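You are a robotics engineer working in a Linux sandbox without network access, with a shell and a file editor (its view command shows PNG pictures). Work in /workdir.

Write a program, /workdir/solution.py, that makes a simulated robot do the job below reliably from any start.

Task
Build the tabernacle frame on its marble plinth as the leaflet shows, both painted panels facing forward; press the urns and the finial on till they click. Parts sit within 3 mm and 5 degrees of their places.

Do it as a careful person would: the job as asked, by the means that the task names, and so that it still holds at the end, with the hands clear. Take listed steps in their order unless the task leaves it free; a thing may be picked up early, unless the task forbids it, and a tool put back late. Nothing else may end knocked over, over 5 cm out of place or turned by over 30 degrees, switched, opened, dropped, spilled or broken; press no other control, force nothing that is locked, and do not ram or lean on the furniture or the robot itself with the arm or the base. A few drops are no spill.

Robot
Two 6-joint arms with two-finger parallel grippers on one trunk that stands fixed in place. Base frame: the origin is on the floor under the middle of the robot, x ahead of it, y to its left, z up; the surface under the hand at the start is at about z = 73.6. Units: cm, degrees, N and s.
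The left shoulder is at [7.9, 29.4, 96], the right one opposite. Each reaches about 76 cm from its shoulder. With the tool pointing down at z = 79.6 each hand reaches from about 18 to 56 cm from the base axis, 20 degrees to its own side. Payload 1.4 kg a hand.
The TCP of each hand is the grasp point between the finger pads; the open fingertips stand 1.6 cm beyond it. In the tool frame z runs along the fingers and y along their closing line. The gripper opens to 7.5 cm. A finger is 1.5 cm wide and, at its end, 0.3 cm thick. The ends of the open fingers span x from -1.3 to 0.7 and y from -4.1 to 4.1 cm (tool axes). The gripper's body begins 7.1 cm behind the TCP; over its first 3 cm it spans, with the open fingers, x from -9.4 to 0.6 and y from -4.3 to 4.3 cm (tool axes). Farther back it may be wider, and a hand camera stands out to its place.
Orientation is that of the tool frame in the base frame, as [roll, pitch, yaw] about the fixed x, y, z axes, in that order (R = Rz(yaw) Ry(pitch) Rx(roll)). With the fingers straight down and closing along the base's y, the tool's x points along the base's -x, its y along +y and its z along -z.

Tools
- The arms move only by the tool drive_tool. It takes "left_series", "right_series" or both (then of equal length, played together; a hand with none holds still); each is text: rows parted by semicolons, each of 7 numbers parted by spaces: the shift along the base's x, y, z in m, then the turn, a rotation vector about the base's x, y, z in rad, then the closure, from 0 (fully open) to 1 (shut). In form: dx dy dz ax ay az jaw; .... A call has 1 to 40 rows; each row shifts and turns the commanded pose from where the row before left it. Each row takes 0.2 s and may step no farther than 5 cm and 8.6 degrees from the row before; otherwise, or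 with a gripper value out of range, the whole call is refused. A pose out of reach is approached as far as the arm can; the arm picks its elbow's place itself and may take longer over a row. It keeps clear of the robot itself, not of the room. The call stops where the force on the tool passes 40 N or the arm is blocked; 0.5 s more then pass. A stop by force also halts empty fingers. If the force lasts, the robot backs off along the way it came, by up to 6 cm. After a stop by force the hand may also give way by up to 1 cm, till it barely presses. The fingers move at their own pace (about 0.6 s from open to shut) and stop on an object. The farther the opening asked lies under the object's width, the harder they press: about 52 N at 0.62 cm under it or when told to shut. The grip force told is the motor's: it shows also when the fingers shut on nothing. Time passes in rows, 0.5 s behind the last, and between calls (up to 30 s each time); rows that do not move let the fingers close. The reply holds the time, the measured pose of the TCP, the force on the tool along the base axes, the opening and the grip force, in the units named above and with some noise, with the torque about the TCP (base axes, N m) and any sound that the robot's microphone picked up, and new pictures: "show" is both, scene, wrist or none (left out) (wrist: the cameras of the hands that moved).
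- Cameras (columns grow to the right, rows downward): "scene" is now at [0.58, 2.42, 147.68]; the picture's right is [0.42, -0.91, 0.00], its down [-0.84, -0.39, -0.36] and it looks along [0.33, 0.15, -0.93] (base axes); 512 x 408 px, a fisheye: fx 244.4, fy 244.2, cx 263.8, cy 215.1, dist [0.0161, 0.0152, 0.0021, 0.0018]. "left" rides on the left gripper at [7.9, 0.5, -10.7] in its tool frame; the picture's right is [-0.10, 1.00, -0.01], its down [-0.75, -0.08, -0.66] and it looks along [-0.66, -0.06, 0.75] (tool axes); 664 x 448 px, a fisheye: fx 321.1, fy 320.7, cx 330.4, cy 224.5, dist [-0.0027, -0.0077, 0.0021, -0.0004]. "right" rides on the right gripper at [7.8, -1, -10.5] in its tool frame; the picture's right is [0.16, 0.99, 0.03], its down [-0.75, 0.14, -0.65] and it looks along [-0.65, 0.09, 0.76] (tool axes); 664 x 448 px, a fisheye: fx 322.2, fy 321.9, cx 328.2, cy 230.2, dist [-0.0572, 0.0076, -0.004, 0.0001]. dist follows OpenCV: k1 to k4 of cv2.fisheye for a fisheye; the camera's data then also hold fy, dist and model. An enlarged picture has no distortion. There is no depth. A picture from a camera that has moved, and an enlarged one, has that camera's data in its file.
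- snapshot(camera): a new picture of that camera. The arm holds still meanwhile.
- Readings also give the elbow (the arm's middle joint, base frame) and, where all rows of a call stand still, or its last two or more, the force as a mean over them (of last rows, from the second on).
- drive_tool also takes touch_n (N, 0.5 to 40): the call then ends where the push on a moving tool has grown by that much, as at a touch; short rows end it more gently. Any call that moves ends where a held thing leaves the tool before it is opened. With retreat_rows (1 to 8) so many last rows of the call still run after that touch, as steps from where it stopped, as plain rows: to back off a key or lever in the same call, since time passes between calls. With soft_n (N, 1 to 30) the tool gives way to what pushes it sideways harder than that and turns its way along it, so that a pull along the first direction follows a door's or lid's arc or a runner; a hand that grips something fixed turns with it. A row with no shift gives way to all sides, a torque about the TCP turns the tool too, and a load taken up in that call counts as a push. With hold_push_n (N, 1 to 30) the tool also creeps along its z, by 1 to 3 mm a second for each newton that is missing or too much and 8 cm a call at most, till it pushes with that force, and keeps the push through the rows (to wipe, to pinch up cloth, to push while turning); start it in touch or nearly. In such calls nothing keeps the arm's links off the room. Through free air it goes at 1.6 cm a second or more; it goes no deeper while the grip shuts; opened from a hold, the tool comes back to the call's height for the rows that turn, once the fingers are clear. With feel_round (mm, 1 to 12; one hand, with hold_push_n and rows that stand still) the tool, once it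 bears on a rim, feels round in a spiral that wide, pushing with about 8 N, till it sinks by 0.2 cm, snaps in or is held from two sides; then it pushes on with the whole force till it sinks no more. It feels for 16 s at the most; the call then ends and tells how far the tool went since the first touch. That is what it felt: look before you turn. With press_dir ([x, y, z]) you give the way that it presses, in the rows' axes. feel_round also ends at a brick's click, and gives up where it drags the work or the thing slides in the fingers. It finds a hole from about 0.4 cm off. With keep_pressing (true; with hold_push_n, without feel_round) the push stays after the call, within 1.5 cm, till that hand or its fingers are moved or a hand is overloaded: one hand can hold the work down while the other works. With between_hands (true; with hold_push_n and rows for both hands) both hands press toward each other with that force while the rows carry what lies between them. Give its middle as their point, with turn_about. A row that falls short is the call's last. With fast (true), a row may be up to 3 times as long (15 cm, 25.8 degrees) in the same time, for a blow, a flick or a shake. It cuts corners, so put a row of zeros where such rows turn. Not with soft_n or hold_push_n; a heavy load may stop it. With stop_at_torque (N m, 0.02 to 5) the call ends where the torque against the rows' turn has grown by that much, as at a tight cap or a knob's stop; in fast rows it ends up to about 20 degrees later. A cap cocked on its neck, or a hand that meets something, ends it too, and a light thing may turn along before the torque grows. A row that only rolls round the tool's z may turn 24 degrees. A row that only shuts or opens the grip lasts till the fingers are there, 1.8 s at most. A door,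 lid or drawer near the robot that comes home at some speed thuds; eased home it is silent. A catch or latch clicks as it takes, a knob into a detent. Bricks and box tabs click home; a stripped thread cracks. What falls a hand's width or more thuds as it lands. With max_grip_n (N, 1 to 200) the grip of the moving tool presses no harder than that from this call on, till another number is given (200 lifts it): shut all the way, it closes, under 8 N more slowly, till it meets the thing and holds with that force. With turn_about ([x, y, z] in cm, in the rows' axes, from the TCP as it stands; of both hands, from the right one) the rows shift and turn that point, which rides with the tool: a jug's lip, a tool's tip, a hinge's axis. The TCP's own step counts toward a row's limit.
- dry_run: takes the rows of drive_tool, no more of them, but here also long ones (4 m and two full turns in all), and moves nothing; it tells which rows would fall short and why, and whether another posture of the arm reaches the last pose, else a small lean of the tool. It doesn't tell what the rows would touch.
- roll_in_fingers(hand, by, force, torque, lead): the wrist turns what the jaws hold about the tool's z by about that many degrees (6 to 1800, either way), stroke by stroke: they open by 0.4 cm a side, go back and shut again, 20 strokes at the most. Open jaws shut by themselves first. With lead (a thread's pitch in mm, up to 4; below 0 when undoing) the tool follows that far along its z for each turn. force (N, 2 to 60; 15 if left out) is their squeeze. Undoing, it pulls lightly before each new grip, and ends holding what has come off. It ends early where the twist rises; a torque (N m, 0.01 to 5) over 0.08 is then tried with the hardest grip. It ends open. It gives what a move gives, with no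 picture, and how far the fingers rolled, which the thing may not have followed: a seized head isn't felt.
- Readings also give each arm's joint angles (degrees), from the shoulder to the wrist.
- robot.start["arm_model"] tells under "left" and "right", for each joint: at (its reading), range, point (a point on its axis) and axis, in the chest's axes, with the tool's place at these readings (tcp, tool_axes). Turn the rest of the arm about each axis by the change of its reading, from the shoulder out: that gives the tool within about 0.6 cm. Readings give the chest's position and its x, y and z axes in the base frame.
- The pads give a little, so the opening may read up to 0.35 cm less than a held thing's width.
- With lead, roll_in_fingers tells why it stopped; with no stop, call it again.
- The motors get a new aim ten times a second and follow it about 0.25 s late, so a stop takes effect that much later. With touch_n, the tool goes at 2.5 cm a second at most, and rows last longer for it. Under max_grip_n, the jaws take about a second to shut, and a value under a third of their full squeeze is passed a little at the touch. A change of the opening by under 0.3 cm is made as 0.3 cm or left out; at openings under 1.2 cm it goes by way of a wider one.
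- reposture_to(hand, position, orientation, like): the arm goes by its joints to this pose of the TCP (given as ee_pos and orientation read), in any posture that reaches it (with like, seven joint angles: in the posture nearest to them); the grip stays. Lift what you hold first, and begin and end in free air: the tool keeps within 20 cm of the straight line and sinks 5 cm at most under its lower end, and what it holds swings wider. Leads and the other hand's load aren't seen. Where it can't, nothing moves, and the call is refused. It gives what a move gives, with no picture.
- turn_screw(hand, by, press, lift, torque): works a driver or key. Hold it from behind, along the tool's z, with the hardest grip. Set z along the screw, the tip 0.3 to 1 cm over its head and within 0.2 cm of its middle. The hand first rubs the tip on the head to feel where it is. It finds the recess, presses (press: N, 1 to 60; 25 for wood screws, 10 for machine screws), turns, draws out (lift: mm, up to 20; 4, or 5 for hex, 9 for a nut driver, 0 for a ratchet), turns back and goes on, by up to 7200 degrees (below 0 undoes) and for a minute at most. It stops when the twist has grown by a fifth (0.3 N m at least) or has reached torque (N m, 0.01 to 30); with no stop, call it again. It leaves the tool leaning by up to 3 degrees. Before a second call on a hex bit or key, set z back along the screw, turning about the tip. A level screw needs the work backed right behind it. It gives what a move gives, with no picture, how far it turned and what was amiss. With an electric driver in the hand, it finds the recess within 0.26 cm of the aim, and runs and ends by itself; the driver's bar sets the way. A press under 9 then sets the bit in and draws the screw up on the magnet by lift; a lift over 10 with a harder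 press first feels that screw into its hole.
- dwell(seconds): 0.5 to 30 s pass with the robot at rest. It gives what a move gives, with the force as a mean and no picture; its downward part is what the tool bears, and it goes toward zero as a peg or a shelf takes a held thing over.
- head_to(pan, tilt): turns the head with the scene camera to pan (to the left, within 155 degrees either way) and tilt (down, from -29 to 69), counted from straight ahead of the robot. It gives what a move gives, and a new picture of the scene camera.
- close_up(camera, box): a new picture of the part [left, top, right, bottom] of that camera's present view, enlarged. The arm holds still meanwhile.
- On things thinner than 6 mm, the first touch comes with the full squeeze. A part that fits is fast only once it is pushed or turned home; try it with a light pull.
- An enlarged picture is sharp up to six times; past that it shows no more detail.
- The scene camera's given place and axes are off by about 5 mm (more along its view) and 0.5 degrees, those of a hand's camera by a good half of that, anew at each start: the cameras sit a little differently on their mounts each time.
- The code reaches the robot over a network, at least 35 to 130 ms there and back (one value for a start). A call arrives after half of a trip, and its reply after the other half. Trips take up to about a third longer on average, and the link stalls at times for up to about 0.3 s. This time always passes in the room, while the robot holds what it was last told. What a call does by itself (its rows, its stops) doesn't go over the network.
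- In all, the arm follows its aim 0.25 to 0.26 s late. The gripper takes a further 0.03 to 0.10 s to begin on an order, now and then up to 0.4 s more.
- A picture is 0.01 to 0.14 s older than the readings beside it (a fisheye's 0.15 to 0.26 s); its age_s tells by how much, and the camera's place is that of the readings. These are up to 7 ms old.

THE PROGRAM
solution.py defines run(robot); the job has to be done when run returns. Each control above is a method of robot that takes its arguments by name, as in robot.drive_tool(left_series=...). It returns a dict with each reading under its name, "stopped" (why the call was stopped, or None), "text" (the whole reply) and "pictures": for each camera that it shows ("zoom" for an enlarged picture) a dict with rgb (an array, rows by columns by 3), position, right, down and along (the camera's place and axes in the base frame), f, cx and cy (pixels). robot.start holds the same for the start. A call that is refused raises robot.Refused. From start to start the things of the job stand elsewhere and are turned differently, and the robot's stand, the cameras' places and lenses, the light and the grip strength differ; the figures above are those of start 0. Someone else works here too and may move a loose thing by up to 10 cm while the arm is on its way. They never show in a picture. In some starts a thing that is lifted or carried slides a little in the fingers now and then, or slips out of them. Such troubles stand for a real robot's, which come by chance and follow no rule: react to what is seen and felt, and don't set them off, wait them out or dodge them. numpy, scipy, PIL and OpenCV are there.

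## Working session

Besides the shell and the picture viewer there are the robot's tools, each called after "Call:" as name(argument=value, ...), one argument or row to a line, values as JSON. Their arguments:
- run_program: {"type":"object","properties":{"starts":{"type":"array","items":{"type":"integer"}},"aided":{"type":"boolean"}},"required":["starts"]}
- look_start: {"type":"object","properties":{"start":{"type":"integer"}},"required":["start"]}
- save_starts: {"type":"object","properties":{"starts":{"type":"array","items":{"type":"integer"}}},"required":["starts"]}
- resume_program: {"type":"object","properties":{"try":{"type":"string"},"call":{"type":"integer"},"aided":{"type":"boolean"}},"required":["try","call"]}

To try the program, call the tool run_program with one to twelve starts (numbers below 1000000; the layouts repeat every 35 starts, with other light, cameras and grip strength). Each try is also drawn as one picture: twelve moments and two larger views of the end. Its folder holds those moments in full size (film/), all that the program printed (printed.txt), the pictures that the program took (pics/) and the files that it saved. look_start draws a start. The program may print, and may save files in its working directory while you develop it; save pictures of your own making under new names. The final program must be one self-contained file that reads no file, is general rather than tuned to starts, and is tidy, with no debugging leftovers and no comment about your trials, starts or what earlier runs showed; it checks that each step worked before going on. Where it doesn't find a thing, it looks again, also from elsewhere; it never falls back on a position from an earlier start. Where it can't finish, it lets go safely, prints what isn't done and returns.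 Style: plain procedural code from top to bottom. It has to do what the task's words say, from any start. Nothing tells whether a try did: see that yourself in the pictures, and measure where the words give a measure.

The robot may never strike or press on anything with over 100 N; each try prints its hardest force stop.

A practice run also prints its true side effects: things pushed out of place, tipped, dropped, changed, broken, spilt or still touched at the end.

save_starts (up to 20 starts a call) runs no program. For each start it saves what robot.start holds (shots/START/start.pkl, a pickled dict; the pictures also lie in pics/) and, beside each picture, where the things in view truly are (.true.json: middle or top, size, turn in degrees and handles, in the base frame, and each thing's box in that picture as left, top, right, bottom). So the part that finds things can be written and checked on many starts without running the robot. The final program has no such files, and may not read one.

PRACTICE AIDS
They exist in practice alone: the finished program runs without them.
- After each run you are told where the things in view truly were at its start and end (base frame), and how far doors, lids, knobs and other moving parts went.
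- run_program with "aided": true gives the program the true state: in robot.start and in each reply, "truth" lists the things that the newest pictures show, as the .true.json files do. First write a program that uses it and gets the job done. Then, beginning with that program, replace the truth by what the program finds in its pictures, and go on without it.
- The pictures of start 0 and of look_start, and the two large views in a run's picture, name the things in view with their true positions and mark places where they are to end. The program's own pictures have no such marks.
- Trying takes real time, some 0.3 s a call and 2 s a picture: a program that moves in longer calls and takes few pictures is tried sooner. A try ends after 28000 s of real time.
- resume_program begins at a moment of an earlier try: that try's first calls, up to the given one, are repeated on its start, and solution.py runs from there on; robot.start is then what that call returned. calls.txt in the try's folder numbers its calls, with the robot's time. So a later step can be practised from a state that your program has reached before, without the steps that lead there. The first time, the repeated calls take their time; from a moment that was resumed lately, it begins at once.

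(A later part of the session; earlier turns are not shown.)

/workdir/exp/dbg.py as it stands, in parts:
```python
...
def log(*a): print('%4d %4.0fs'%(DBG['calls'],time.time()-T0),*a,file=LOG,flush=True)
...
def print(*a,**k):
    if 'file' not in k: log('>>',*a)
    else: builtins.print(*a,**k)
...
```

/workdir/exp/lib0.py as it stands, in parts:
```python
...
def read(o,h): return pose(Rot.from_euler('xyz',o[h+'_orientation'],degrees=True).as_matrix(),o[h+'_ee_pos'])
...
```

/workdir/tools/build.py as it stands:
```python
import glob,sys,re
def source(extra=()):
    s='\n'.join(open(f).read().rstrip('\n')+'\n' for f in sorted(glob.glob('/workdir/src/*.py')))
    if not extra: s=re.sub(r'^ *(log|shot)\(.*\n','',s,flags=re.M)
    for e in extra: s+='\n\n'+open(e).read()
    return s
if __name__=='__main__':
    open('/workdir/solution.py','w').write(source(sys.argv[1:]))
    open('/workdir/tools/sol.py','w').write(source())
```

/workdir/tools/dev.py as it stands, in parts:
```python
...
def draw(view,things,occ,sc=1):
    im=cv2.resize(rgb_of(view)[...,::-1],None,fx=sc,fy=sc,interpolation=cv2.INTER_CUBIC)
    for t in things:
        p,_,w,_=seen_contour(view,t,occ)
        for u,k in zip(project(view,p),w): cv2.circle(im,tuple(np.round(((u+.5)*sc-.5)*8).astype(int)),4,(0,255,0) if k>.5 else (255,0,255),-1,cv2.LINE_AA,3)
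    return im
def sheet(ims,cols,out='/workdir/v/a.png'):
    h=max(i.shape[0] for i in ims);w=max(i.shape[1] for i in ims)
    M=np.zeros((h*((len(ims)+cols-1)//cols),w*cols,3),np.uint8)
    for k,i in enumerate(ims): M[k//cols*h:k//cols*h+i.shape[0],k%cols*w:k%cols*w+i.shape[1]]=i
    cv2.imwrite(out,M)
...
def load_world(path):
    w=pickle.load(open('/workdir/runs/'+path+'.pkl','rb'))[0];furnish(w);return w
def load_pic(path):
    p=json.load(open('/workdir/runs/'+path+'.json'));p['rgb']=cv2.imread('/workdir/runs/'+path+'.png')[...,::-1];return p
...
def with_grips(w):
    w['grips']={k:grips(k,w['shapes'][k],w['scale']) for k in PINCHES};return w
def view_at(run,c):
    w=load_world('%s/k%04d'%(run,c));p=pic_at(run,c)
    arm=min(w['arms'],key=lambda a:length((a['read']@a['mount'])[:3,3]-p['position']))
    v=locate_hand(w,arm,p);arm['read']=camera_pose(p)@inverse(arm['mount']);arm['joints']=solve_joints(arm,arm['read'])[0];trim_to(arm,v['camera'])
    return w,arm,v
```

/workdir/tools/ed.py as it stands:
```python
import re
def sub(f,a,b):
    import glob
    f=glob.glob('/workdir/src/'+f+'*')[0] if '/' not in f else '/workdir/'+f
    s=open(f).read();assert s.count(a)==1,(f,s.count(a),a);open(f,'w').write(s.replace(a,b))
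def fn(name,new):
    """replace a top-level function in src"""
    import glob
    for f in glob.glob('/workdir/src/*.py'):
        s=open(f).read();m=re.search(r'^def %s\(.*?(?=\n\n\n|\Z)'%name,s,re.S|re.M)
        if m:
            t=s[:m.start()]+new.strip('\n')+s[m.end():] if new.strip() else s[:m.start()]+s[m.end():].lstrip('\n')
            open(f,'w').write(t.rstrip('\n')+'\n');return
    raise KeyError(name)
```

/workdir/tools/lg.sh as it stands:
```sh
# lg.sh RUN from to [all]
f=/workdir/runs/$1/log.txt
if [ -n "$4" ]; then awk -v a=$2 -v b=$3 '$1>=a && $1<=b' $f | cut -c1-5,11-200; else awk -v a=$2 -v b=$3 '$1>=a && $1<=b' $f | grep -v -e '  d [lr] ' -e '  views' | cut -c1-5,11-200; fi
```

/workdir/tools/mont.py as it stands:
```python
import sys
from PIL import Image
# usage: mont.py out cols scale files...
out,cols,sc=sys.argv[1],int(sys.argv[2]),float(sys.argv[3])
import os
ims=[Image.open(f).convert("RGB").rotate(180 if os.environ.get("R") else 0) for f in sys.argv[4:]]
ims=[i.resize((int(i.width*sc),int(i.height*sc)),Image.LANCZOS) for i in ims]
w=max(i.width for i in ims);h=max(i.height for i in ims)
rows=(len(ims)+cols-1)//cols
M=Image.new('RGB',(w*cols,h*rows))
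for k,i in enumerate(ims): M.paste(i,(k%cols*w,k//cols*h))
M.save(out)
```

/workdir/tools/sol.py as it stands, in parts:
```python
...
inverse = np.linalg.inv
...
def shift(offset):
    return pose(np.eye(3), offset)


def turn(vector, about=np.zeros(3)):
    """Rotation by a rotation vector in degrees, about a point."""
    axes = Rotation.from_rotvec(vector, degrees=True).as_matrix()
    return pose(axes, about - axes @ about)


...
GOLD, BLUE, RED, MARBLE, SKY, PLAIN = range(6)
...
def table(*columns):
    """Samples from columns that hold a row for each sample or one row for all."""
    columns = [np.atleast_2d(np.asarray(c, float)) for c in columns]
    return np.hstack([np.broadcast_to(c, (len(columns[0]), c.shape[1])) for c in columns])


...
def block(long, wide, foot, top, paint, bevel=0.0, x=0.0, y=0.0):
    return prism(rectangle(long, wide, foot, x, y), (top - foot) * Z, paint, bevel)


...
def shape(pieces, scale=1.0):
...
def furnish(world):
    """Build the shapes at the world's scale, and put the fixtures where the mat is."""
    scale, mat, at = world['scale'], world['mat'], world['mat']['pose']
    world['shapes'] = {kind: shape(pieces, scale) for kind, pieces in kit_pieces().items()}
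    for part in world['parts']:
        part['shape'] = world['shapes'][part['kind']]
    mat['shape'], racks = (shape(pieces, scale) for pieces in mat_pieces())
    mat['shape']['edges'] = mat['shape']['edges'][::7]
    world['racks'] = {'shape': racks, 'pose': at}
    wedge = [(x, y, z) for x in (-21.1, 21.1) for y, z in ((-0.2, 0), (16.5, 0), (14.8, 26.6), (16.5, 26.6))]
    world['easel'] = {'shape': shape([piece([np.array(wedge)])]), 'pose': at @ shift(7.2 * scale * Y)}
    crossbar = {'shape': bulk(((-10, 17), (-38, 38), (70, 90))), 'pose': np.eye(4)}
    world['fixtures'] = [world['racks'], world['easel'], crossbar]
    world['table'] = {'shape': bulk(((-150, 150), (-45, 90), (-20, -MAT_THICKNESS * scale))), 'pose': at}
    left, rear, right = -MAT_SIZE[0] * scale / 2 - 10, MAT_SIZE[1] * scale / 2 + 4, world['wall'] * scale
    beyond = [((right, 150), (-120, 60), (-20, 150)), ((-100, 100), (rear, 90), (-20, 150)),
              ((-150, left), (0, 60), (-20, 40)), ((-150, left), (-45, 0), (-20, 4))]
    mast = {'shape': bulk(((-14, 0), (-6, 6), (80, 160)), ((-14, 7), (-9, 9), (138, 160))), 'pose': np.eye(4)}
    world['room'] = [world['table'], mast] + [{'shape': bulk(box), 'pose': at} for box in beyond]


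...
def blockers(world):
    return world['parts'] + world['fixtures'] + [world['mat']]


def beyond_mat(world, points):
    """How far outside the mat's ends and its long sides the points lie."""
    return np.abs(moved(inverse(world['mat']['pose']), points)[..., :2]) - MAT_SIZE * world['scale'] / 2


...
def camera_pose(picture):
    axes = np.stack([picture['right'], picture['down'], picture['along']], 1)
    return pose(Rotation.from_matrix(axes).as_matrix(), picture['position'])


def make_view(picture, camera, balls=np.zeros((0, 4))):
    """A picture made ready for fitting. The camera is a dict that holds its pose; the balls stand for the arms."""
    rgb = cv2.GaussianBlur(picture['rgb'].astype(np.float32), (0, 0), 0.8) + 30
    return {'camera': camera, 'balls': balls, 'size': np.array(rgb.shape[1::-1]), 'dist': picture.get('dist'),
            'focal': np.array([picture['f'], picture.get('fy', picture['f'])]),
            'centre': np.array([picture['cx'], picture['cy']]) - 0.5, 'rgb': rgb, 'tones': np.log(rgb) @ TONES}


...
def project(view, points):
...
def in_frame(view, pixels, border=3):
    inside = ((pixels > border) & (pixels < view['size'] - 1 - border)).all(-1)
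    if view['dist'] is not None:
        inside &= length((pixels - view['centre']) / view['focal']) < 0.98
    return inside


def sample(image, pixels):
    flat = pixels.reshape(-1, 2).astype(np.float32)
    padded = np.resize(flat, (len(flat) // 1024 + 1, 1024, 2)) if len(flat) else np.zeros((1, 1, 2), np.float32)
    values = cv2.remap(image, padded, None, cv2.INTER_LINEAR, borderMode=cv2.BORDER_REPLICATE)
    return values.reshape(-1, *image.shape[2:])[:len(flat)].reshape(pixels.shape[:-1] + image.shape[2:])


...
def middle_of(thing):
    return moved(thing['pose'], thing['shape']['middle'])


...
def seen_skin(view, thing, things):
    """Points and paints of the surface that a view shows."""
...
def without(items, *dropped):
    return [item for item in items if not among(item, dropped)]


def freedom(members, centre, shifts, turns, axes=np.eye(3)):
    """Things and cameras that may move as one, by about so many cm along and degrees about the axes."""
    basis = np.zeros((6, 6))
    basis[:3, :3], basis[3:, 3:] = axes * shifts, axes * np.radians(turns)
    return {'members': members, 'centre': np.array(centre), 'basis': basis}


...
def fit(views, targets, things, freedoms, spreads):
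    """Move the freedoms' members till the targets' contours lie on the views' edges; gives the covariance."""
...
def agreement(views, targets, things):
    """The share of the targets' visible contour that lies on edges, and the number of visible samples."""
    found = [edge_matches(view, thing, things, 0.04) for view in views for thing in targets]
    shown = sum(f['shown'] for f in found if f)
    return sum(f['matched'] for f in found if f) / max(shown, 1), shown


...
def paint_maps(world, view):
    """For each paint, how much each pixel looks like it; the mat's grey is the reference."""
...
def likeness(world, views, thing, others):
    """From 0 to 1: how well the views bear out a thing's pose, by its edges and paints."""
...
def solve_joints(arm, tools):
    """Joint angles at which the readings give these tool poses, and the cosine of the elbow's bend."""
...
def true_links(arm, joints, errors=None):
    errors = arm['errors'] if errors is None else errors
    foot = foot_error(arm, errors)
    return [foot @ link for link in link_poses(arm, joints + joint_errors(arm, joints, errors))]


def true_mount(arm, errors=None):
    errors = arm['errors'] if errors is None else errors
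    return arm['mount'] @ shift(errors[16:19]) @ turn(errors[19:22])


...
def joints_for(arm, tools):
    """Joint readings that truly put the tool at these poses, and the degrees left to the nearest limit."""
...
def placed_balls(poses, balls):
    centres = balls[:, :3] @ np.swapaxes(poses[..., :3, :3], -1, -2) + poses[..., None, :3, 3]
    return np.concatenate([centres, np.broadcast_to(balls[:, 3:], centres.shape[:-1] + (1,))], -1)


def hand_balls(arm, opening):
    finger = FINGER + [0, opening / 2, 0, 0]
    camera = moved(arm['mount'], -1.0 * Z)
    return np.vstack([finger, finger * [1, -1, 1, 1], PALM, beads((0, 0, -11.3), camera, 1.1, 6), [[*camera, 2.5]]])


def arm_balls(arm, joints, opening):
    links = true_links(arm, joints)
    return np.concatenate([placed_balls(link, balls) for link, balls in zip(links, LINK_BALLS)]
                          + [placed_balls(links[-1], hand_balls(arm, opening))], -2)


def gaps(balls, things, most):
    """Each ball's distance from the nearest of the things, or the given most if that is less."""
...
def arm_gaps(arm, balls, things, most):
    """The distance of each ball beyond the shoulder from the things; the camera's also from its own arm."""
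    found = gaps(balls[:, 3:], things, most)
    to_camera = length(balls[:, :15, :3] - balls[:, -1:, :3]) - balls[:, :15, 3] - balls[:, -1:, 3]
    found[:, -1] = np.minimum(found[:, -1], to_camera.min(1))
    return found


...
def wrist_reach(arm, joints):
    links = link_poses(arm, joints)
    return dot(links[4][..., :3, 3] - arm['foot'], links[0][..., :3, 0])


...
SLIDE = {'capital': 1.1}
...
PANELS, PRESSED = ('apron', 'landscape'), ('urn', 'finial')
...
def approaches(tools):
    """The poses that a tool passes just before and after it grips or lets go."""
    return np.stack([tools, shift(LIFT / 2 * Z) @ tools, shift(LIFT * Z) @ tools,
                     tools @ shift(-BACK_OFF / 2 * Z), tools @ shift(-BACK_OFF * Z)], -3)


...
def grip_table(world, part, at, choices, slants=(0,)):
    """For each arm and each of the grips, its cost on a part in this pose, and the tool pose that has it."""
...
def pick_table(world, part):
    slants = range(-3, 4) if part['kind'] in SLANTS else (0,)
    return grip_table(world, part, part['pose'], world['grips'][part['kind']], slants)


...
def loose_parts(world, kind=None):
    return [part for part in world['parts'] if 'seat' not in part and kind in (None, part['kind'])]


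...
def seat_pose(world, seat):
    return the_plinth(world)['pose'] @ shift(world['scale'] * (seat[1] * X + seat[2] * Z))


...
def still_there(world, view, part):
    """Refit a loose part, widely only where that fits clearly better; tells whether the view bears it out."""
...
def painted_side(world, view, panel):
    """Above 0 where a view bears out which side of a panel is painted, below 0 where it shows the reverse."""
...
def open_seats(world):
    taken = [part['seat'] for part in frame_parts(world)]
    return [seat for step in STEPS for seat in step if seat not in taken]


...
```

```bash
cd /workdir/tools && cat > why.py <<'E'
# why.py RUN/wNNNN kind : pick/goal table summary + crop
from dev import *
for a in sys.argv[1:]:
    path,kind=a.split(':')
    w=with_grips(load_world(path));w.setdefault('failures',[])
    seat=[s for s in open_seats(w) if s[0]==kind][0]
    for p in loose_parts(w,kind):
        c,t=pick_table(w,p);print(path,kind,middle_of(p),'axis',p['pose'][:3,2],'beyond',beyond_mat(w,middle_of(p)),'pick',np.isfinite(c).sum(1),c.min(1))
        g=shift(SLIDE.get(kind,0)*Z)@seat_pose(w,seat)
        c2,t2=grip_table(w,p,g,w['grips'][kind]);print('  goal',g[:3,3],np.isfinite(c2).sum(1),c2.min(1),'both',(c+c2).min(1))
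        print('  near',[(o['kind'],'seat' in o,middle_of(o).round(1)) for o in w['parts'] if o is not p and gaps(table(middle_of(p),0),[o],9)[0]<8])
E
python why.py 031_start12/w0106:pedestal 031_start12/w0042:pedestal 031_start14/w0485:finial 031_start14/w0039:finial; cd ../runs; python ../tools/mont.py /workdir/v/a.png 2 0.5 031_start12/o0116_find.jpg 031_start14/o0495_find.jpg
```

```text
031_start12/w0106 pedestal [ 21.69 -34.13  76.55] axis [-0.26  0.04  0.97] beyond [-21.81   2.36] pick [0 0] [inf inf]
  goal [ 41.83 -15.36  76.45] [12 56] [1.15 0.43] both [inf inf]
  near []
031_start12/w0042 pedestal [ 50.88 -22.56  76.93] axis [-0.  0.  1.] beyond [-36.81 -24.7 ] pick [ 2 49] [5.94 0.4 ]
  goal [45.18 -1.78 76.45] [54 42] [0.6  0.51] both [7.75 0.93]
  near [('plinth', True, array([43.5, -8.6, 76.1])), ('apron', False, array([ 54.9, -10.6,  76.2])), ('base', False, array([ 47.6, -29.4,  75.8]))]
031_start12/w0042 pedestal [ 21.69 -34.13  76.55] axis [-0.26  0.04  0.97] beyond [-21.81   2.36] pick [0 0] [inf inf]
  goal [45.18 -1.78 76.45] [54 42] [0.6  0.51] both [inf inf]
  near []
031_start14/w0485 finial [24.59 15.   75.33] axis [-0.66 -0.75  0.07] beyond [-41.21   1.85] pick [0 0] [inf inf]
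  goal [41.59 19.71 99.63] [35 17] [1.47 2.55] both [inf inf]
  near []
031_start14/w0039 finial [24.59 15.   75.33] axis [-0.66 -0.75  0.07] beyond [-41.21   1.85] pick [0 0] [inf inf]
  goal [41.57 19.69 99.63] [36 17] [1.06 2.28] both [inf inf]
  near [('base', False, array([28.2, 21.7, 76.4]))]
```

View /workdir/v/a.png

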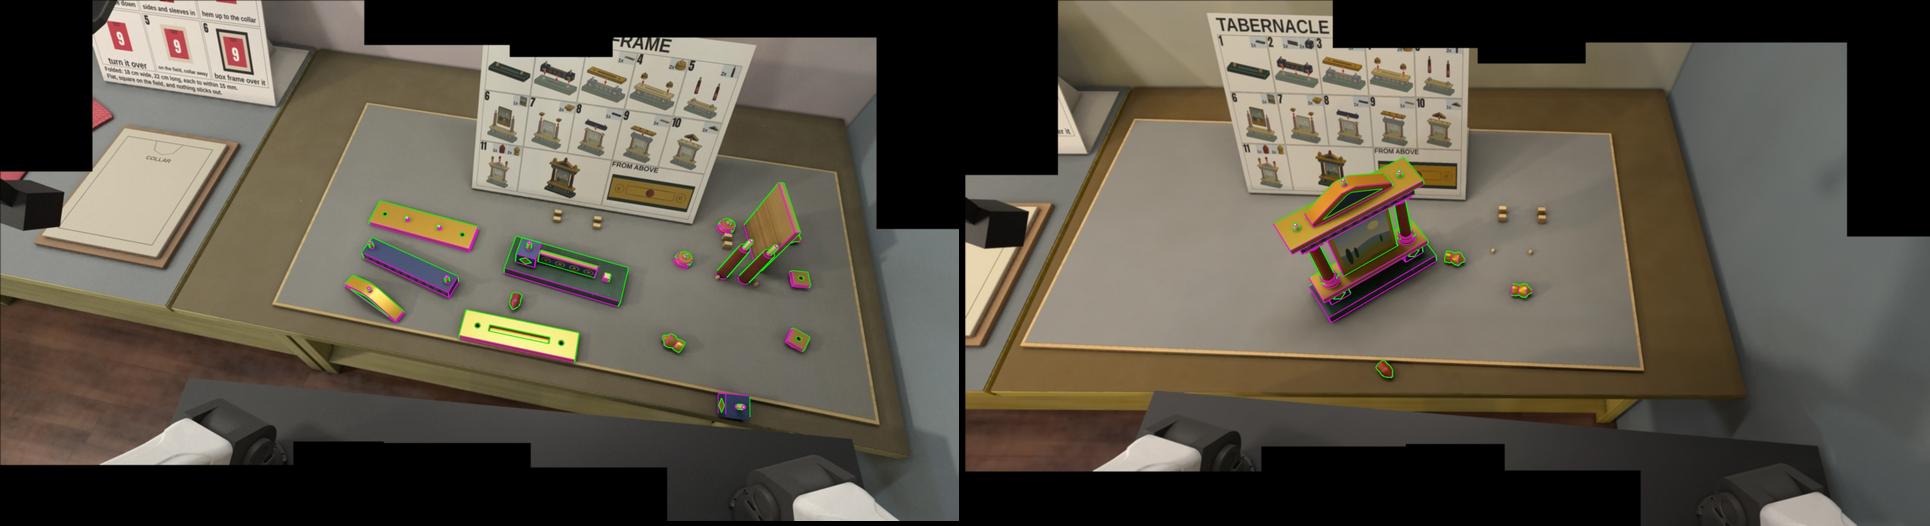

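```bash
cd /workdir/tools && cat > why2.py <<'E'
from dev import *
import sol
path,kind,idx=sys.argv[1].split(':')
w=with_grips(load_world(path));p=loose_parts(w,kind)[int(idx)]
print(p['pose'],[a['foot'] for a in w['arms']],[a['errors'][:6] for a in w['arms']],w['arms'][1]['limits'].T)
def tc(arm,tools,opening,things,floor):
    hand=hand_balls(arm,opening)
    af=(tools[:, 2, :3] @ hand[:, :3].T + tools[:, 2, 3:] - 1.2 * hand[:, 3]).min(1) > floor
    u=np.flatnonzero(af&(tools[:,2,2]<.2)&(abs(tools[:,2,1])<.6));n0=len(u)
    u=u[joints_for(arm,tools[u])[1]>2];n1=len(u)
    q,room=joints_for(arm,approaches(tools[u]));wr=wrist_reach(arm,q).min(1);room=room.min(1)
    print(arm['name'],'op %.1f'%opening,len(tools),n0,n1,(room>2).sum(),((room>2)&(wr>7.5)).sum())
    k=(room>2)&(wr>7.5);u,q=u[k],q[k]
    if len(u):
        b=arm_balls(arm,q.reshape(-1,6),opening);ap=arm_gaps(arm,b,things,1.8)-np.clip(.25*b[:,3:,3],.1,.6)/2
        ap=ap.reshape(len(u),5,-1);le=ap.min((1,2))
        for i in np.argsort(-le)[:4]:
            a,j=np.unravel_index(ap[i].argmin(),ap[i].shape);print('   %.2f'%le[i],a,j+3,b.reshape(len(u),5,-1,4)[i,a,j+3],q[i,0].round(),tools[u[i],:3,2])
    return np.full(len(tools),np.inf)
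sol.tool_costs=tc
pick_table(w,p)
E
python why2.py 031_start12/w0106:pedestal:0; python why2.py 031_start14/w0485:finial:0; cat allplan.sh; cat tplan.py | head -50; cat mkworlds.py | head -60
```

```text
[[  0.97   0.03  -0.26  22.29]
 [ -0.02   1.     0.04 -34.22]
 [  0.26  -0.03   0.97  74.29]
 [  0.     0.     0.     1.  ]] [array([ 6.  , 29.98, 95.99]), array([  6.  , -30.02,  95.99])] [array([ 0.39, -0.16,  0.07, -0.08, -0.81, -0.15]), array([-0.02, -0.13, -0.07,  0.08, -1.02, -0.08])] [[-148.  -88.    2.  -88.    2. -118.]
 [ 173.  118.  175.   88.  178.  118.]]
left op 2.8 756 732 33 32 32
   -2.52 0 100 [ 16.84 -30.64  89.12   2.1 ] [ 72.  72.  43.  25.  63. -46.] [-0.22 -0.68 -0.7 ]
   -2.77 0 100 [ 16.6  -30.89  89.07   2.1 ] [ 73.  68.  52.  15.  68. -39.] [-0.14 -0.72 -0.68]
   -2.98 0 100 [ 16.38 -31.18  89.02   2.1 ] [ 74.  66.  59.   8.  73. -33.] [-0.06 -0.76 -0.65]
   -3.16 0 100 [ 16.21 -31.49  88.99   2.1 ] [ 75.  64.  63.   2.  78. -27.] [ 0.03 -0.78 -0.63]
left op 5.1 2912 600 23 23 23
   -3.21 0 96 [ 15.48 -32.05  84.8    1.5 ] [ 73.  71.  52.  11.  69. -38.] [-0.12 -0.73 -0.67]
   -3.29 0 96 [ 15.4  -31.62  85.12   1.5 ] [ 73.  69.  55.  10.  69. -38.] [-0.12 -0.73 -0.67]
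   -3.32 0 96 [ 15.36 -32.53  84.78   1.5 ] [ 74.  69.  58.   4.  74. -31.] [-0.03 -0.76 -0.65]
   -3.40 0 96 [ 15.28 -32.1   85.11   1.5 ] [ 74.  67.  61.   3.  74. -31.] [-0.03 -0.76 -0.65]
right op 2.8 756 728 305 290 290
   -0.16 0 124 [ 17.   -35.07  92.64   2.5 ] [ 23.  17. 148.  28. 114. -32.] [-0.03 -0.46 -0.89]
   -0.18 0 124 [ 16.91 -35.17  92.62   2.5 ] [ 17.  18. 145.  31. 112. -29.] [-0.09 -0.41 -0.91]
   -0.23 0 124 [ 16.76 -34.97  92.57   2.5 ] [ 19.  18. 146.  31. 112. -29.] [-0.08 -0.43 -0.9 ]
   -0.25 0 124 [ 16.69 -35.02  92.55   2.5 ] [ 14.  18. 143.  33. 109. -26.] [-0.13 -0.37 -0.92]
right op 5.1 2912 595 218 207 207
   -0.33 0 124 [ 19.12 -33.9   91.27   2.5 ] [  3.  34. 128.  43. 103. -14.] [-0.39 -0.25 -0.89]
   -0.37 0 124 [ 19.08 -33.96  91.26   2.5 ] [ -1.  34. 127.  44. 100. -12.] [-0.41 -0.17 -0.9 ]
   -0.41 0 124 [ 19.04 -34.01  91.25   2.5 ] [ -4.  34. 126.  45.  98.  -9.] [-0.42 -0.1  -0.9 ]
   -0.46 0 124 [ 18.98 -34.05  91.24   2.5 ] [ -8.  34. 126.  46.  95.  -7.] [-0.42 -0.02 -0.91]
[[-0.05  0.75 -0.66 25.52]
 [-0.05 -0.66 -0.75 16.08]
 [-1.    0.    0.07 75.23]
 [ 0.    0.    0.    1.  ]] [array([ 5.97, 30.  , 96.  ]), array([  5.97, -30.  ,  96.  ])] [array([ 0.85,  0.31, -0.34, -0.17, -0.84,  0.04]), array([ 0.04,  0.11,  0.  , -0.07, -1.02,  0.14])] [[-148.  -88.    2.  -88.    2. -118.]
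 [ 173.  118.  175.   88.  178.  118.]]
left op 3.3 2328 17 15 14 14
   -0.59 0 100 [18.77 12.59 86.28  2.1 ] [ 40.  15. 143.  20.  76. -93.] [-0.16 -0.18 -0.97]
   -0.65 0 124 [19.15  9.26 88.58  2.5 ] [ 27.  18. 141.  19.  86.  73.] [-0.05 -0.05 -1.  ]
   -1.39 4 124 [34.81 26.24 87.39  2.5 ] [  33.   17.  141.   24.   66. -102.] [-0.27 -0.31 -0.91]
   -1.78 0 100 [17.58 11.22 85.12  2.1 ] [ 48.  15. 143.  19.  86. -85.] [-0.05 -0.05 -1.  ]
left op 4.4 144 12 5 5 5
   -0.45 0 24 [26.62 16.5  75.01  0.26] [ 39.  36. 116.  41.  87.  -6.] [-0.24  0.12 -0.96]
   -0.50 0 24 [26.57 16.53 74.87  0.26] [40. 50. 99. 59. 87. -6.] [-0.42  0.28 -0.86]
   -1.12 0 124 [18.68 21.76 87.95  2.5 ] [ 38.  23. 132.  23.  86.  -5.] [-0.05 -0.05 -1.  ]
   -3.82 3 124 [15.98 24.07 87.39  2.5 ] [ 38.  12. 148.   3.  85.  -5.] [ 0.15 -0.22 -0.96]
right op 3.3 2328 17 4 4 4
   -1.91 3 124 [17.89  6.75 89.39  2.5 ] [66. 65. 53. 56. 90. 17.] [ 0.07  0.08 -0.99]
   -3.41 3 124 [16.39  5.03 87.32  2.5 ] [67. 53. 75. 36. 93. 18.] [ 0.18  0.21 -0.96]
   -5.29 4 124 [14.51  2.86 86.9   2.5 ] [68. 46. 91. 18. 97. 18.] [ 0.29  0.33 -0.9 ]
   -7.26 4 124 [12.54  0.6  80.78  2.5 ] [ 71.  40. 115. -19. 105.  17.] [ 0.47  0.54 -0.69]
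right op 4.4 144 12 8 8 8
   -0.39 0 67 [26.46 16.64 75.07  0.26] [ 66.  62.  57.  59.  72. -72.] [-0.24  0.12 -0.96]
   -0.53 4 17 [35.04 17.7  97.07  4.  ] [ 61.  59.  66.  52.  58. -76.] [-0.42  0.28 -0.86]
   -0.82 4 17 [41.55 11.75 91.98  4.  ] [52. 62. 70. 49. 58. 94.] [-0.42  0.28 -0.86]
   -1.13 4 17 [37.35 15.66 95.46  4.  ] [56. 60. 67. 54. 73. 98.] [-0.24  0.12 -0.96]
cd /workdir; export OMP_NUM_THREADS=1 OPENBLAS_NUM_THREADS=1; (python tools/tplan.py $(seq 0 17) > /tmp/a.txt &  sleep 3; python tools/tplan.py $(seq 18 34) > /tmp/b.txt; wait); cat /tmp/a.txt /tmp/b.txt
from dev import *
W=pickle.load(open('/workdir/v/worlds.pkl','rb'))
def prep(s):
    w=W[s];furnish(w);w['grips']={k:grips(k,w['shapes'][k],w['scale']) for k in PINCHES}
    w.update(ghosts=[],failures=[],rearward=X,chance=np.random.default_rng(0))
    return w,the_plinth(w)
if __name__=='__main__':
  for s in map(int,sys.argv[1:]):
    w,pl=prep(s);t0=time.time()
    line=f"{s:2d}:"
    for seat in open_seats(w):
        kind=seat[0];at=seat_pose(w,seat);goal=shift(SLIDE.get(kind,0)*Z)@at
        c=loose_parts(w,kind);line+=' '
        p=c[0] if c else dict(kind=kind,shape=w['shapes'][kind],pose=at)
        if not c: line+='-'
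        else:
          for _ in range(6):
            try: mv=plan_rescue(w) or plan_step(w,seat)
            except Setback: line+=f"{kind}-{'PICK' if not np.isfinite(pick_table(w,p)[0]).any() else 'LINK'}";break
            sl=length(turn_between(mv['tool'],max(mv['part']['pose']@symmetries(mv['part']['kind'])@mv['grip'],key=lambda t:np.trace(t[:3,:3].T@mv['tool'][:3,:3]))))
            line+=f"{'' if mv['part']['kind']==kind else '('+mv['part']['kind'][:4]+')'}{mv['arm']['name'][0]}{'p' if mv['width']<.81 and mv['part']['kind']!='apron' else ''}{'/'*round(sl/12)}"+(f"{mv['cost']-6:.0f}" if mv['final'] else '+')
            mv['part']['pose']=mv['place']
            if mv['final']: p=mv['part'];break
        if not c: w['parts'].append(p)
        p['pose']=at;p['seat']=seat
    print(line,'%.0fs'%(time.time()-t0),flush=True)
from dev import *
W={}
for s in range(35):
    st=pickle.load(open(f'/workdir/shots/{s}/start.pkl','rb'));T=lay.things(s)
    th=true_things(T,s);cam=dict(pose=camera_pose(st['pictures']['scene']));v=make_view(st['pictures']['scene'],cam)
    arms=[make_arm(st,n) for n in('left','right')];v['balls']=np.vstack([present_balls(a) for a in arms])
    fit([v],th,th,[freedom([cam],eye_of(v),2,1)],(1,.7,.5,.3,.2,.1))
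    w=dict(scene=cam,parts=[],arms=arms);z=[t for t in th if t['kind']=='plinth'][0]['pose'][2,3]
    ap=[t for t in th if t['kind']=='apron'][0];w['scale']=SC[s];w['wall']=58;vs=[v]
    for a in arms:
        c=dict(pose=camera_pose(st['pictures'][a['name']]));P0=c['pose'];u=make_view(st['pictures'][a['name']],c,present_balls(a))
        swing_into_line(u,th,th,9);swing_into_line(u,th,th,3);fit([u],th,th,[freedom([c],eye_of(u),2,4)],(1,.7,.5,.5,.3,.2,.1));u['balls']=placed_balls(c['pose']@inverse(P0),u['balls']);vs.append(u)
    m=w['mat']=dict(pose=np.eye(4));furnish(w);tr=[]
    for P in [ap['pose']@turn(180*Z)]+[shift(ap['pose'][:3,3]+[dx,dy,0])@turn(y*Z) for y in(-97,-90,-83) for dx in(0,3) for dy in(-2,2)]:
        m['pose']=P@shift(-3*Y);m['pose'][2,3]=z
        fit(vs,[m],th,[freedom([m],m['pose'][:3,3],[3,3,.001],[.001,.001,5])],(.3,.2,.1) if not tr else (1.5,1.5,1,1,.7,.5,.3,.2,.1));tr.append((agreement(vs,[m],th)[0],m['pose']))
        if tr[0][0]>.55: break
    m['pose']=best(tr)[1];furnish(w)
    print(s,'%.2f'%best(tr)[0],moved(inverse(m['pose']),ap['pose'][:3,3]).round()[:2],end='|')
    for t in T:
        if t['tilt']: k=KIND[t['name']];th.append(dict(kind=k,shape=w['shapes'][k],pose=settled(w,w['shapes'][k],(turn(t['yaw']*Z)@turn(RESTS[k][0]))[:3,:3],np.array(t['centre']))))
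    w['parts']=th;furnish(w)
    for a in arms: a['joints']=PARKED
    W[s]=w
pickle.dump(W,open('/workdir/v/worlds.pkl','wb'))
```

```bash
cd /workdir/runs && ls 031_start12/film | head -20; python ../tools/mont.py /workdir/v/a.png 2 1 $(ls 031_start12/film/*.png | tail -2)
```

```text
00_0s.png
01_10s.png
02_37s.png
03_48s.png
04_75s.png
05_92s.png
06_122s.png
07_136s.png
08_173s.png
09_196s.png
10_237s.png
11_267s.png
```

View /workdir/v/a.png

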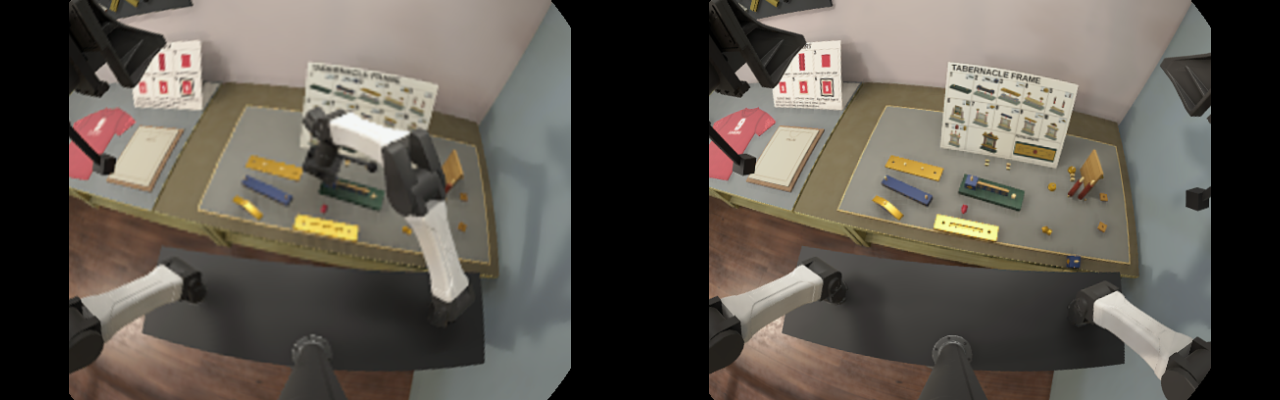

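```bash
cd /workdir/tools && cat > t1.py <<'E'
from dev import *
res=[]
pts=np.array([(16,y,z) for y in np.arange(-38,39,2) for z in (84,89)])
for d in sorted(glob.glob('/workdir/runs/031_start*'))+sorted(glob.glob('/workdir/runs/029_start*')):
    for f in glob.glob(d+'/pics/*.json'):
        if 'left' in f or 'right' in f:
            p=json.load(open(f))
            v={'camera':{'pose':camera_pose(p)},'size':np.array([664,448]),'dist':p['dist'],'focal':np.array([p['f'],p['fy']]),'centre':np.array([p['cx'],p['cy']])}
            res.append((in_frame(v,project(v,pts),20).sum(),f[14:-5],np.round(p['position'])))
res.sort(key=lambda r:-r[0])
for r in res[:14]: print(r)
E
python t1.py
```

```text
(np.int64(69), '031_start13/pics/525_left', array([36., 40., 89.]))
(np.int64(68), '031_start10/pics/031_left', array([36., 63., 97.]))
(np.int64(68), '029_start2/pics/643_left', array([ 40.,   8., 114.]))
(np.int64(67), '031_start10/pics/046_right', array([ 46., -35., 100.]))
(np.int64(67), '031_start13/pics/532_left', array([36., 39., 88.]))
(np.int64(67), '029_start2/pics/037_right', array([ 15., -36., 103.]))
(np.int64(67), '029_start7/pics/045_right', array([ 34., -49.,  90.]))
(np.int64(66), '031_start10/pics/382_left', array([ 50.,  30., 102.]))
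(np.int64(66), '031_start10/pics/369_left', array([ 49.,  29., 102.]))
(np.int64(65), '031_start10/pics/709_left', array([ 44.,  25., 120.]))
(np.int64(64), '031_start10/pics/372_left', array([ 50.,  29., 100.]))
(np.int64(64), '031_start10/pics/375_left', array([ 50.,  29., 100.]))
(np.int64(64), '031_start12/pics/041_right', array([ 26., -36., 101.]))
(np.int64(64), '031_start13/pics/527_left', array([36., 39., 85.]))
```

```bash
cd /workdir/tools && cat > t1.py <<'E'
from dev import *
ims=[];VS=[]
for name in ['031_start13/pics/525_left','031_start10/pics/046_right','029_start7/pics/045_right','031_start12/pics/041_right','031_start10/pics/031_left','029_start2/pics/643_left']:
    run=name.split('/')[0];p=load_pic(name);ws=sorted(glob.glob(f'/workdir/runs/{run}/w*.pkl'))
    w=load_world(ws[-1][14:-4]);arm=w['arms']['right' in name];arm['trim']=np.eye(4)
    q=solve_joints(arm,camera_pose(p)@inverse(arm['mount']))[0];v=make_view(p,{'pose':true_links(arm,q)[-1]@true_mount(arm)});VS.append(v)
    bar={'shape':shape([block(27,76,87,90,PLAIN,0,3.5,0)]),'pose':np.eye(4)}
    ims.append(draw(v,[bar],[bar])[::-1,::-1])
sheet(ims,3)
E
python t1.py
```

```text
(no output)
```

View /workdir/v/a.png

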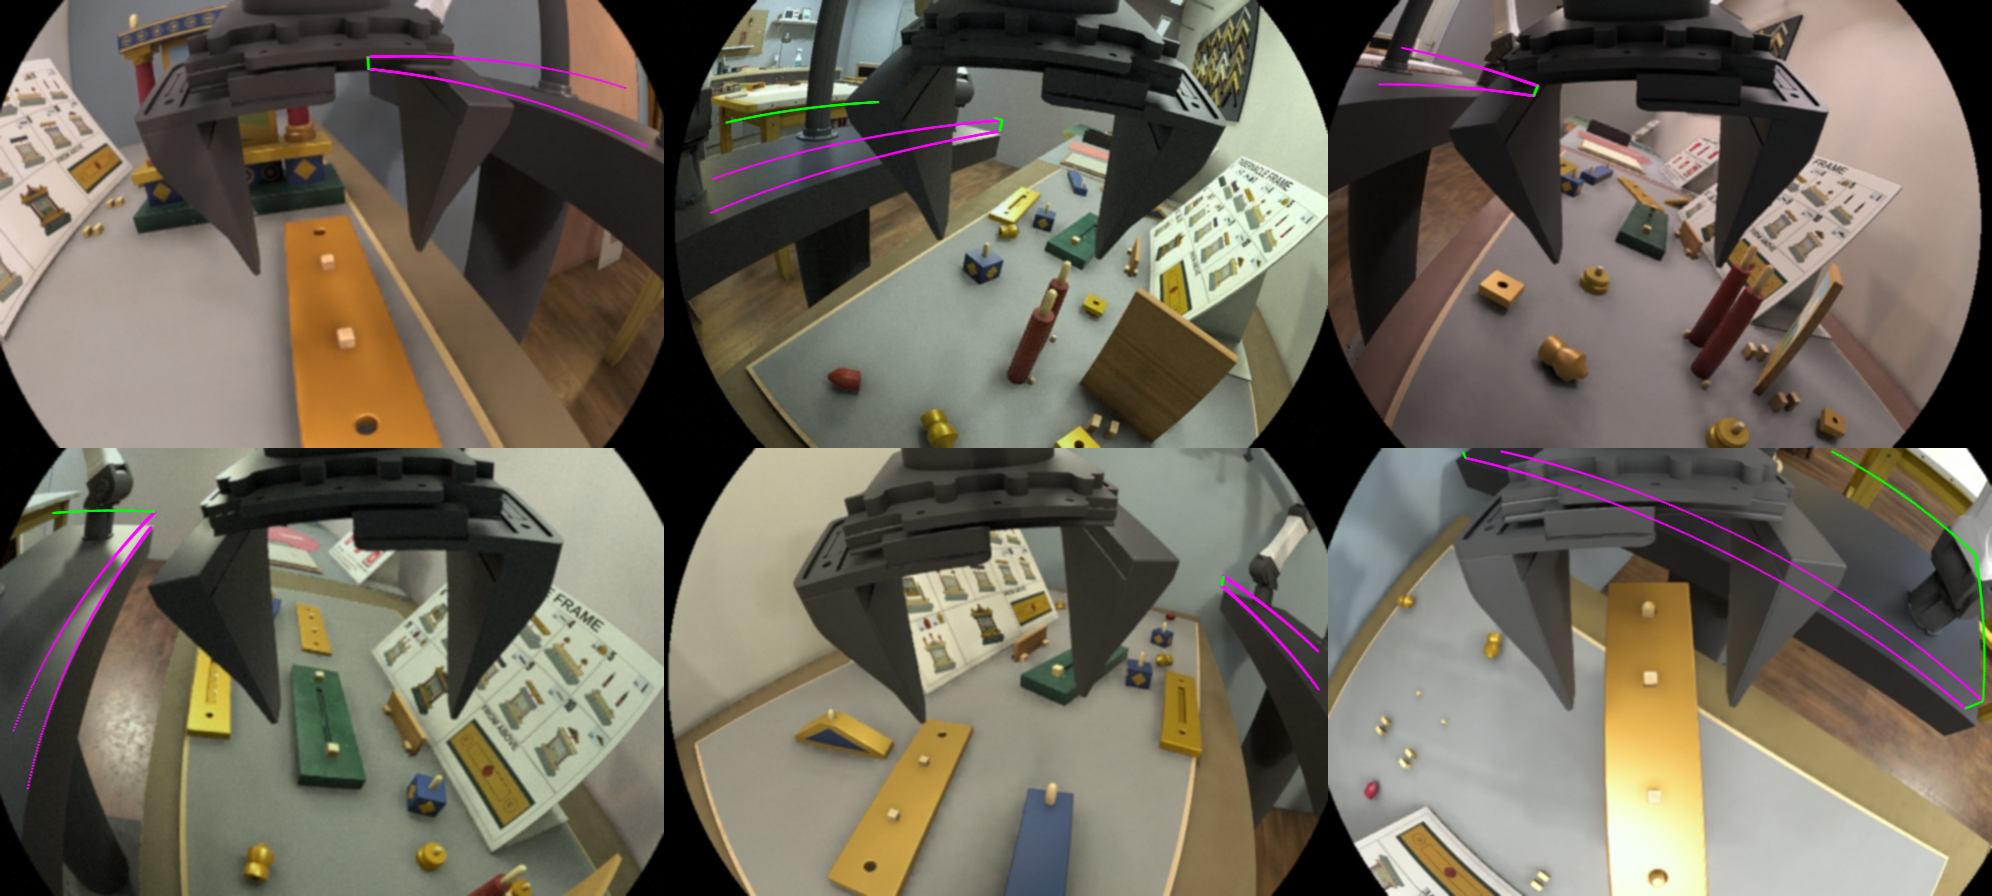

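```bash
cd /workdir/tools && cat >> t1.py <<'E'
ims=[]
for th in (5,6,7):
    bar={'shape':shape([block(24,76,-th,0,PLAIN,0,-12,0)]),'pose':shift([16,0,86.5])}
    for v in VS:
        v['balls']=placed_balls(v['camera']['pose']@inverse(arm['mount']),hand_balls(arm,7.5))
    fit(VS,[bar],[bar],[freedom([bar],[16,0,86],2,.01)],(1,1,.8,.6,.5,.4,.3,.3,.2,.2))
    print(th,bar['pose'][:3,3],agreement(VS,[bar],[bar]))
    if th==6: ims=[draw(v,[bar],[bar])[::-1,::-1] for v in VS]
sheet([ims[1],ims[3],ims[5]],3)
E
python t1.py
```

```text
5 [17.    4.49 85.7 ] (np.float64(0.40258563899868255), np.float64(1214.3999999999999))
6 [16.61  4.73 85.6 ] (np.float64(0.39335381630012933), np.float64(1236.8))
7 [16.21  4.95 85.49] (np.float64(0.3745318352059925), np.float64(1254.9))
```

View /workdir/v/a.png

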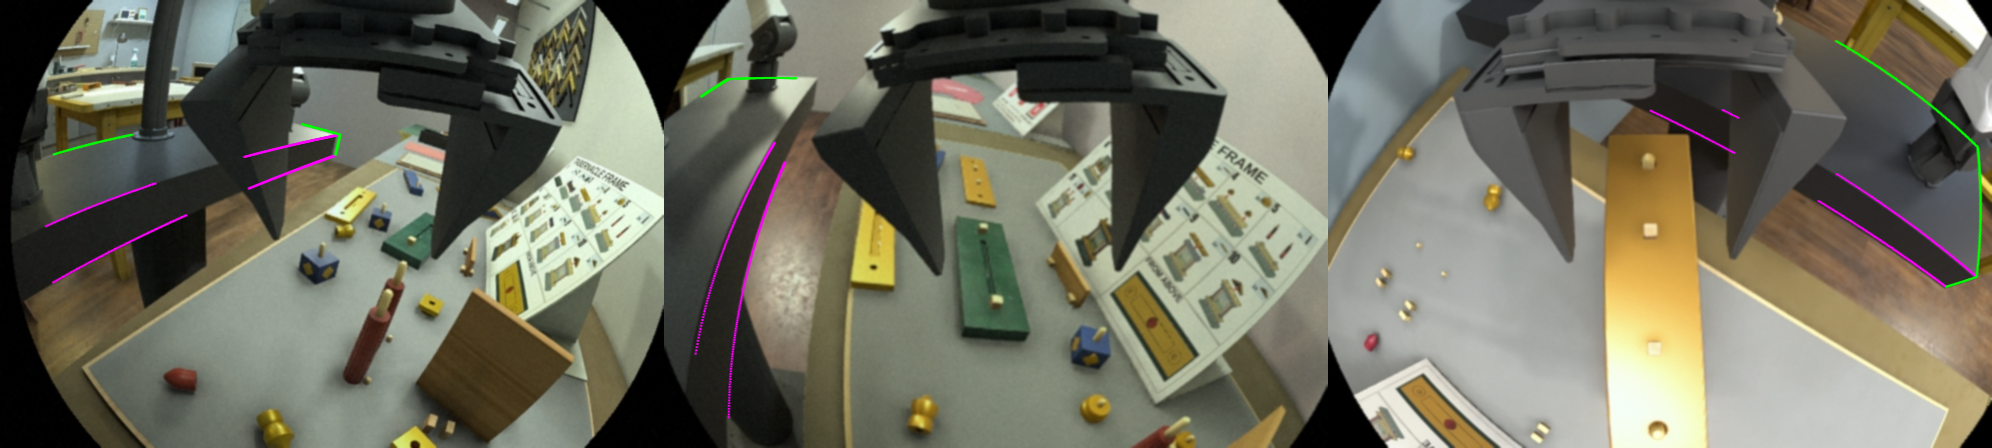

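```bash
cd /workdir/tools && python - <<'E'
from ed import *
sub('25',"((-10, 17), (-38, 38), (70, 90))","((-10, 17), (-43, 43), (78, 86.3))")
E
python why.py 031_start12/w0106:pedestal 031_start14/w0485:finial; bash lg.sh 031_start14 266 296; cat > t1.py <<'E'
from dev import *
ims=[]
for c in (270,282,294):
    w,arm,v=view_at('031_start14',c);p=loose_parts(w,'landscape')[0]
    print(painted_side(w,v,p),agreement([v],[p],blockers(w)),likeness(w,[v],p,without(blockers(w),p)),still_there(w,v,p))
    ims.append(draw(v,[p],blockers(w))[::-1,::-1])
sheet(ims,3)
E
python t1.py
```

```text
031_start12/w0106 pedestal [ 21.69 -34.13  76.55] axis [-0.26  0.04  0.97] beyond [-21.81   2.36] pick [ 0 13] [ inf 0.55]
  goal [ 41.83 -15.36  76.45] [12 56] [1.15 0.43] both [inf 2.1]
  near []
031_start14/w0485 finial [24.59 15.   75.33] axis [-0.66 -0.75  0.07] beyond [-41.21   1.85] pick [0 0] [inf inf]
  goal [41.59 19.71 99.63] [35 17] [1.47 2.55] both [inf inf]
  near []
 267    look left [ 3. 35. 83. 63. 60. 85.] m0.90 d0.23 a0.30
 267     seen [0.61 0.4  0.14 0.01] [-0.02 -0.01 -0.02] [ 0.11 -0.14 -0.  ]
 267  dump landscape
 270    look right [ -3.  17. 120.  -5.  42. -20.] m0.78 d0.08 a0.17
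 270  >> Setback: the painted side of the landscape is not clear
 280    find [] [] missing []
 280  dump landscape
 282    look right [ -3.  16. 121.  -6.  42. -20.] m0.78 d0.05 a0.11
 282  >> Setback: the painted side of the landscape is not clear
 292    find [] [] missing []
 292  dump landscape
 294    look right [  7.  28. 128. -48.  48. -31.] m0.79 d0.07 a0.10
 294  == landscape 18 right False w1.0 tilt 50 50
 296    look right [ 36.  52.  56.  50. 134.  60.] m0.90 d0.20 a0.64
-2.3442788 (np.float64(0.9583705025275052), np.float64(134.52)) 0.7150423705749552 True
1.8356891 (np.float64(0.9616648411829134), np.float64(127.82)) 0.7157011462081138 True
17.651266 (np.float64(0.9744897959183674), np.float64(156.8)) 0.7880158487040647 True
```

View /workdir/v/a.png

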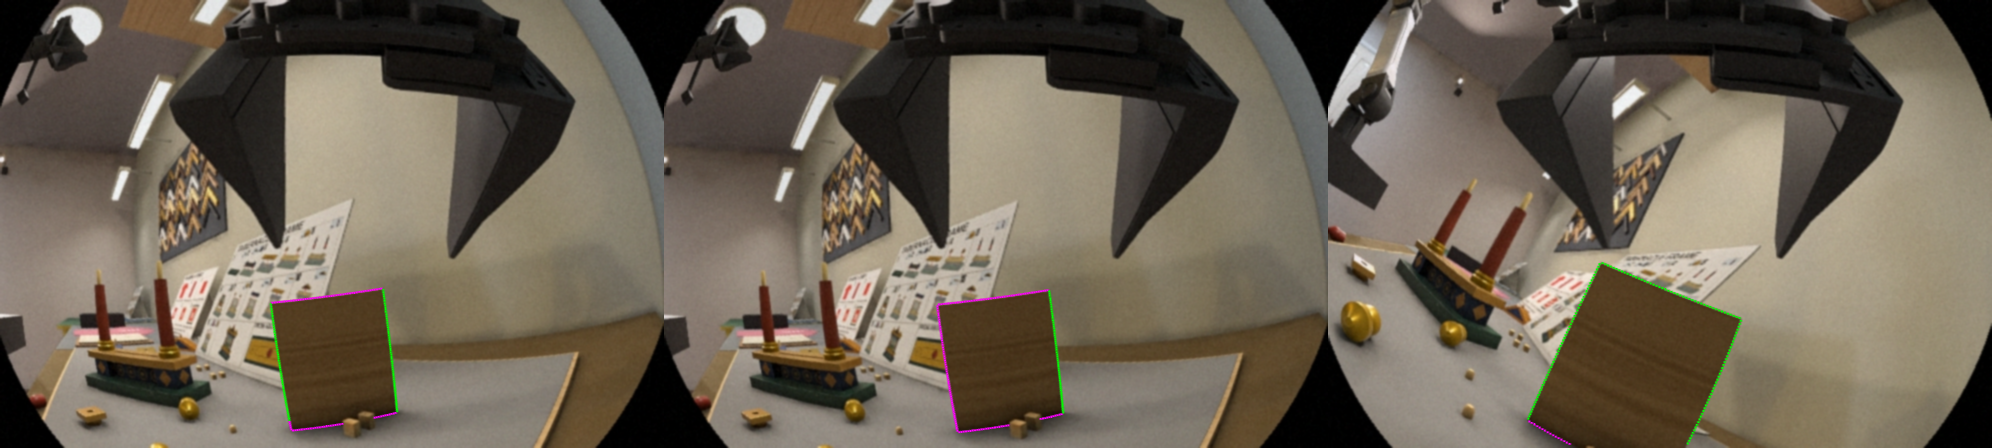

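```bash
cd /workdir/tools && cat > t1.py <<'E'
from dev import *
for d in sorted(glob.glob('/workdir/runs/031_start*'))+sorted(glob.glob('/workdir/runs/029_start*')):
    run=d.split('/')[-1];L=open(d+'/log.txt').read().split('\n');out=run[9:]+':'
    for kind in PANELS:
        i=[k for k,l in enumerate(L) if 'dump '+kind in l]
        if not i: continue
        c=int([l for l in L[i[0]:] if ' look ' in l][0][:4])
        w,arm,v=view_at(run,c);p=loose_parts(w,kind)[0];paint_maps(w,v)
        for sense in(1,-1):
            t=dict(p,pose=p['pose']@turn(90*(1-sense)*Z));pts,pa=seen_skin(v,t,blockers(w));pts=pts[pa!=GOLD]
            if len(pts):
                y=sample(v['tones'],project(v,pts))[:,1:]-v['camera']['grey'];y=y@[.24,.97]
                out+=f' {kind[:4]} n{len(pts)} {np.percentile(y,[20,50,80])} v{sense*painted_side(w,v,p):.0f}'
    print(out)
E
python t1.py
```

```text
10: apro n131 [0.38 0.42 0.45] v-131 land n48 [-0.17 -0.13 -0.1 ] v44
11: apro n123 [0.33 0.36 0.38] v-123 land n48 [0.36 0.37 0.38] v-35
12: apro n114 [0.47 0.49 0.5 ] v-113
13: apro n128 [0.37 0.41 0.44] v-128 land n48 [-0.26 -0.22 -0.18] v48
14: apro n128 [0.39 0.43 0.45] v-128 land n48 [0.4  0.41 0.43] v-2
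42: apro n102 [0.42 0.45 0.48] v-101 land n48 [-0.19 -0.16 -0.11] v48
8: apro n132 [0.5  0.55 0.59] v-132 land n48 [0.43 0.44 0.46] v-48
9: apro n130 [0.47 0.49 0.51] v-130
2: apro n138 [0.38 0.41 0.43] v-137 land n48 [-0.18 -0.15 -0.12] v46
4: apro n132 [0.49 0.52 0.56] v-132 land n48 [0.48 0.49 0.49] v-48
6: apro n128 [0.39 0.41 0.44] v-128 land n48 [0.41 0.41 0.41] v-45
7: apro n90 [0.36 0.39 0.41] v-87
```

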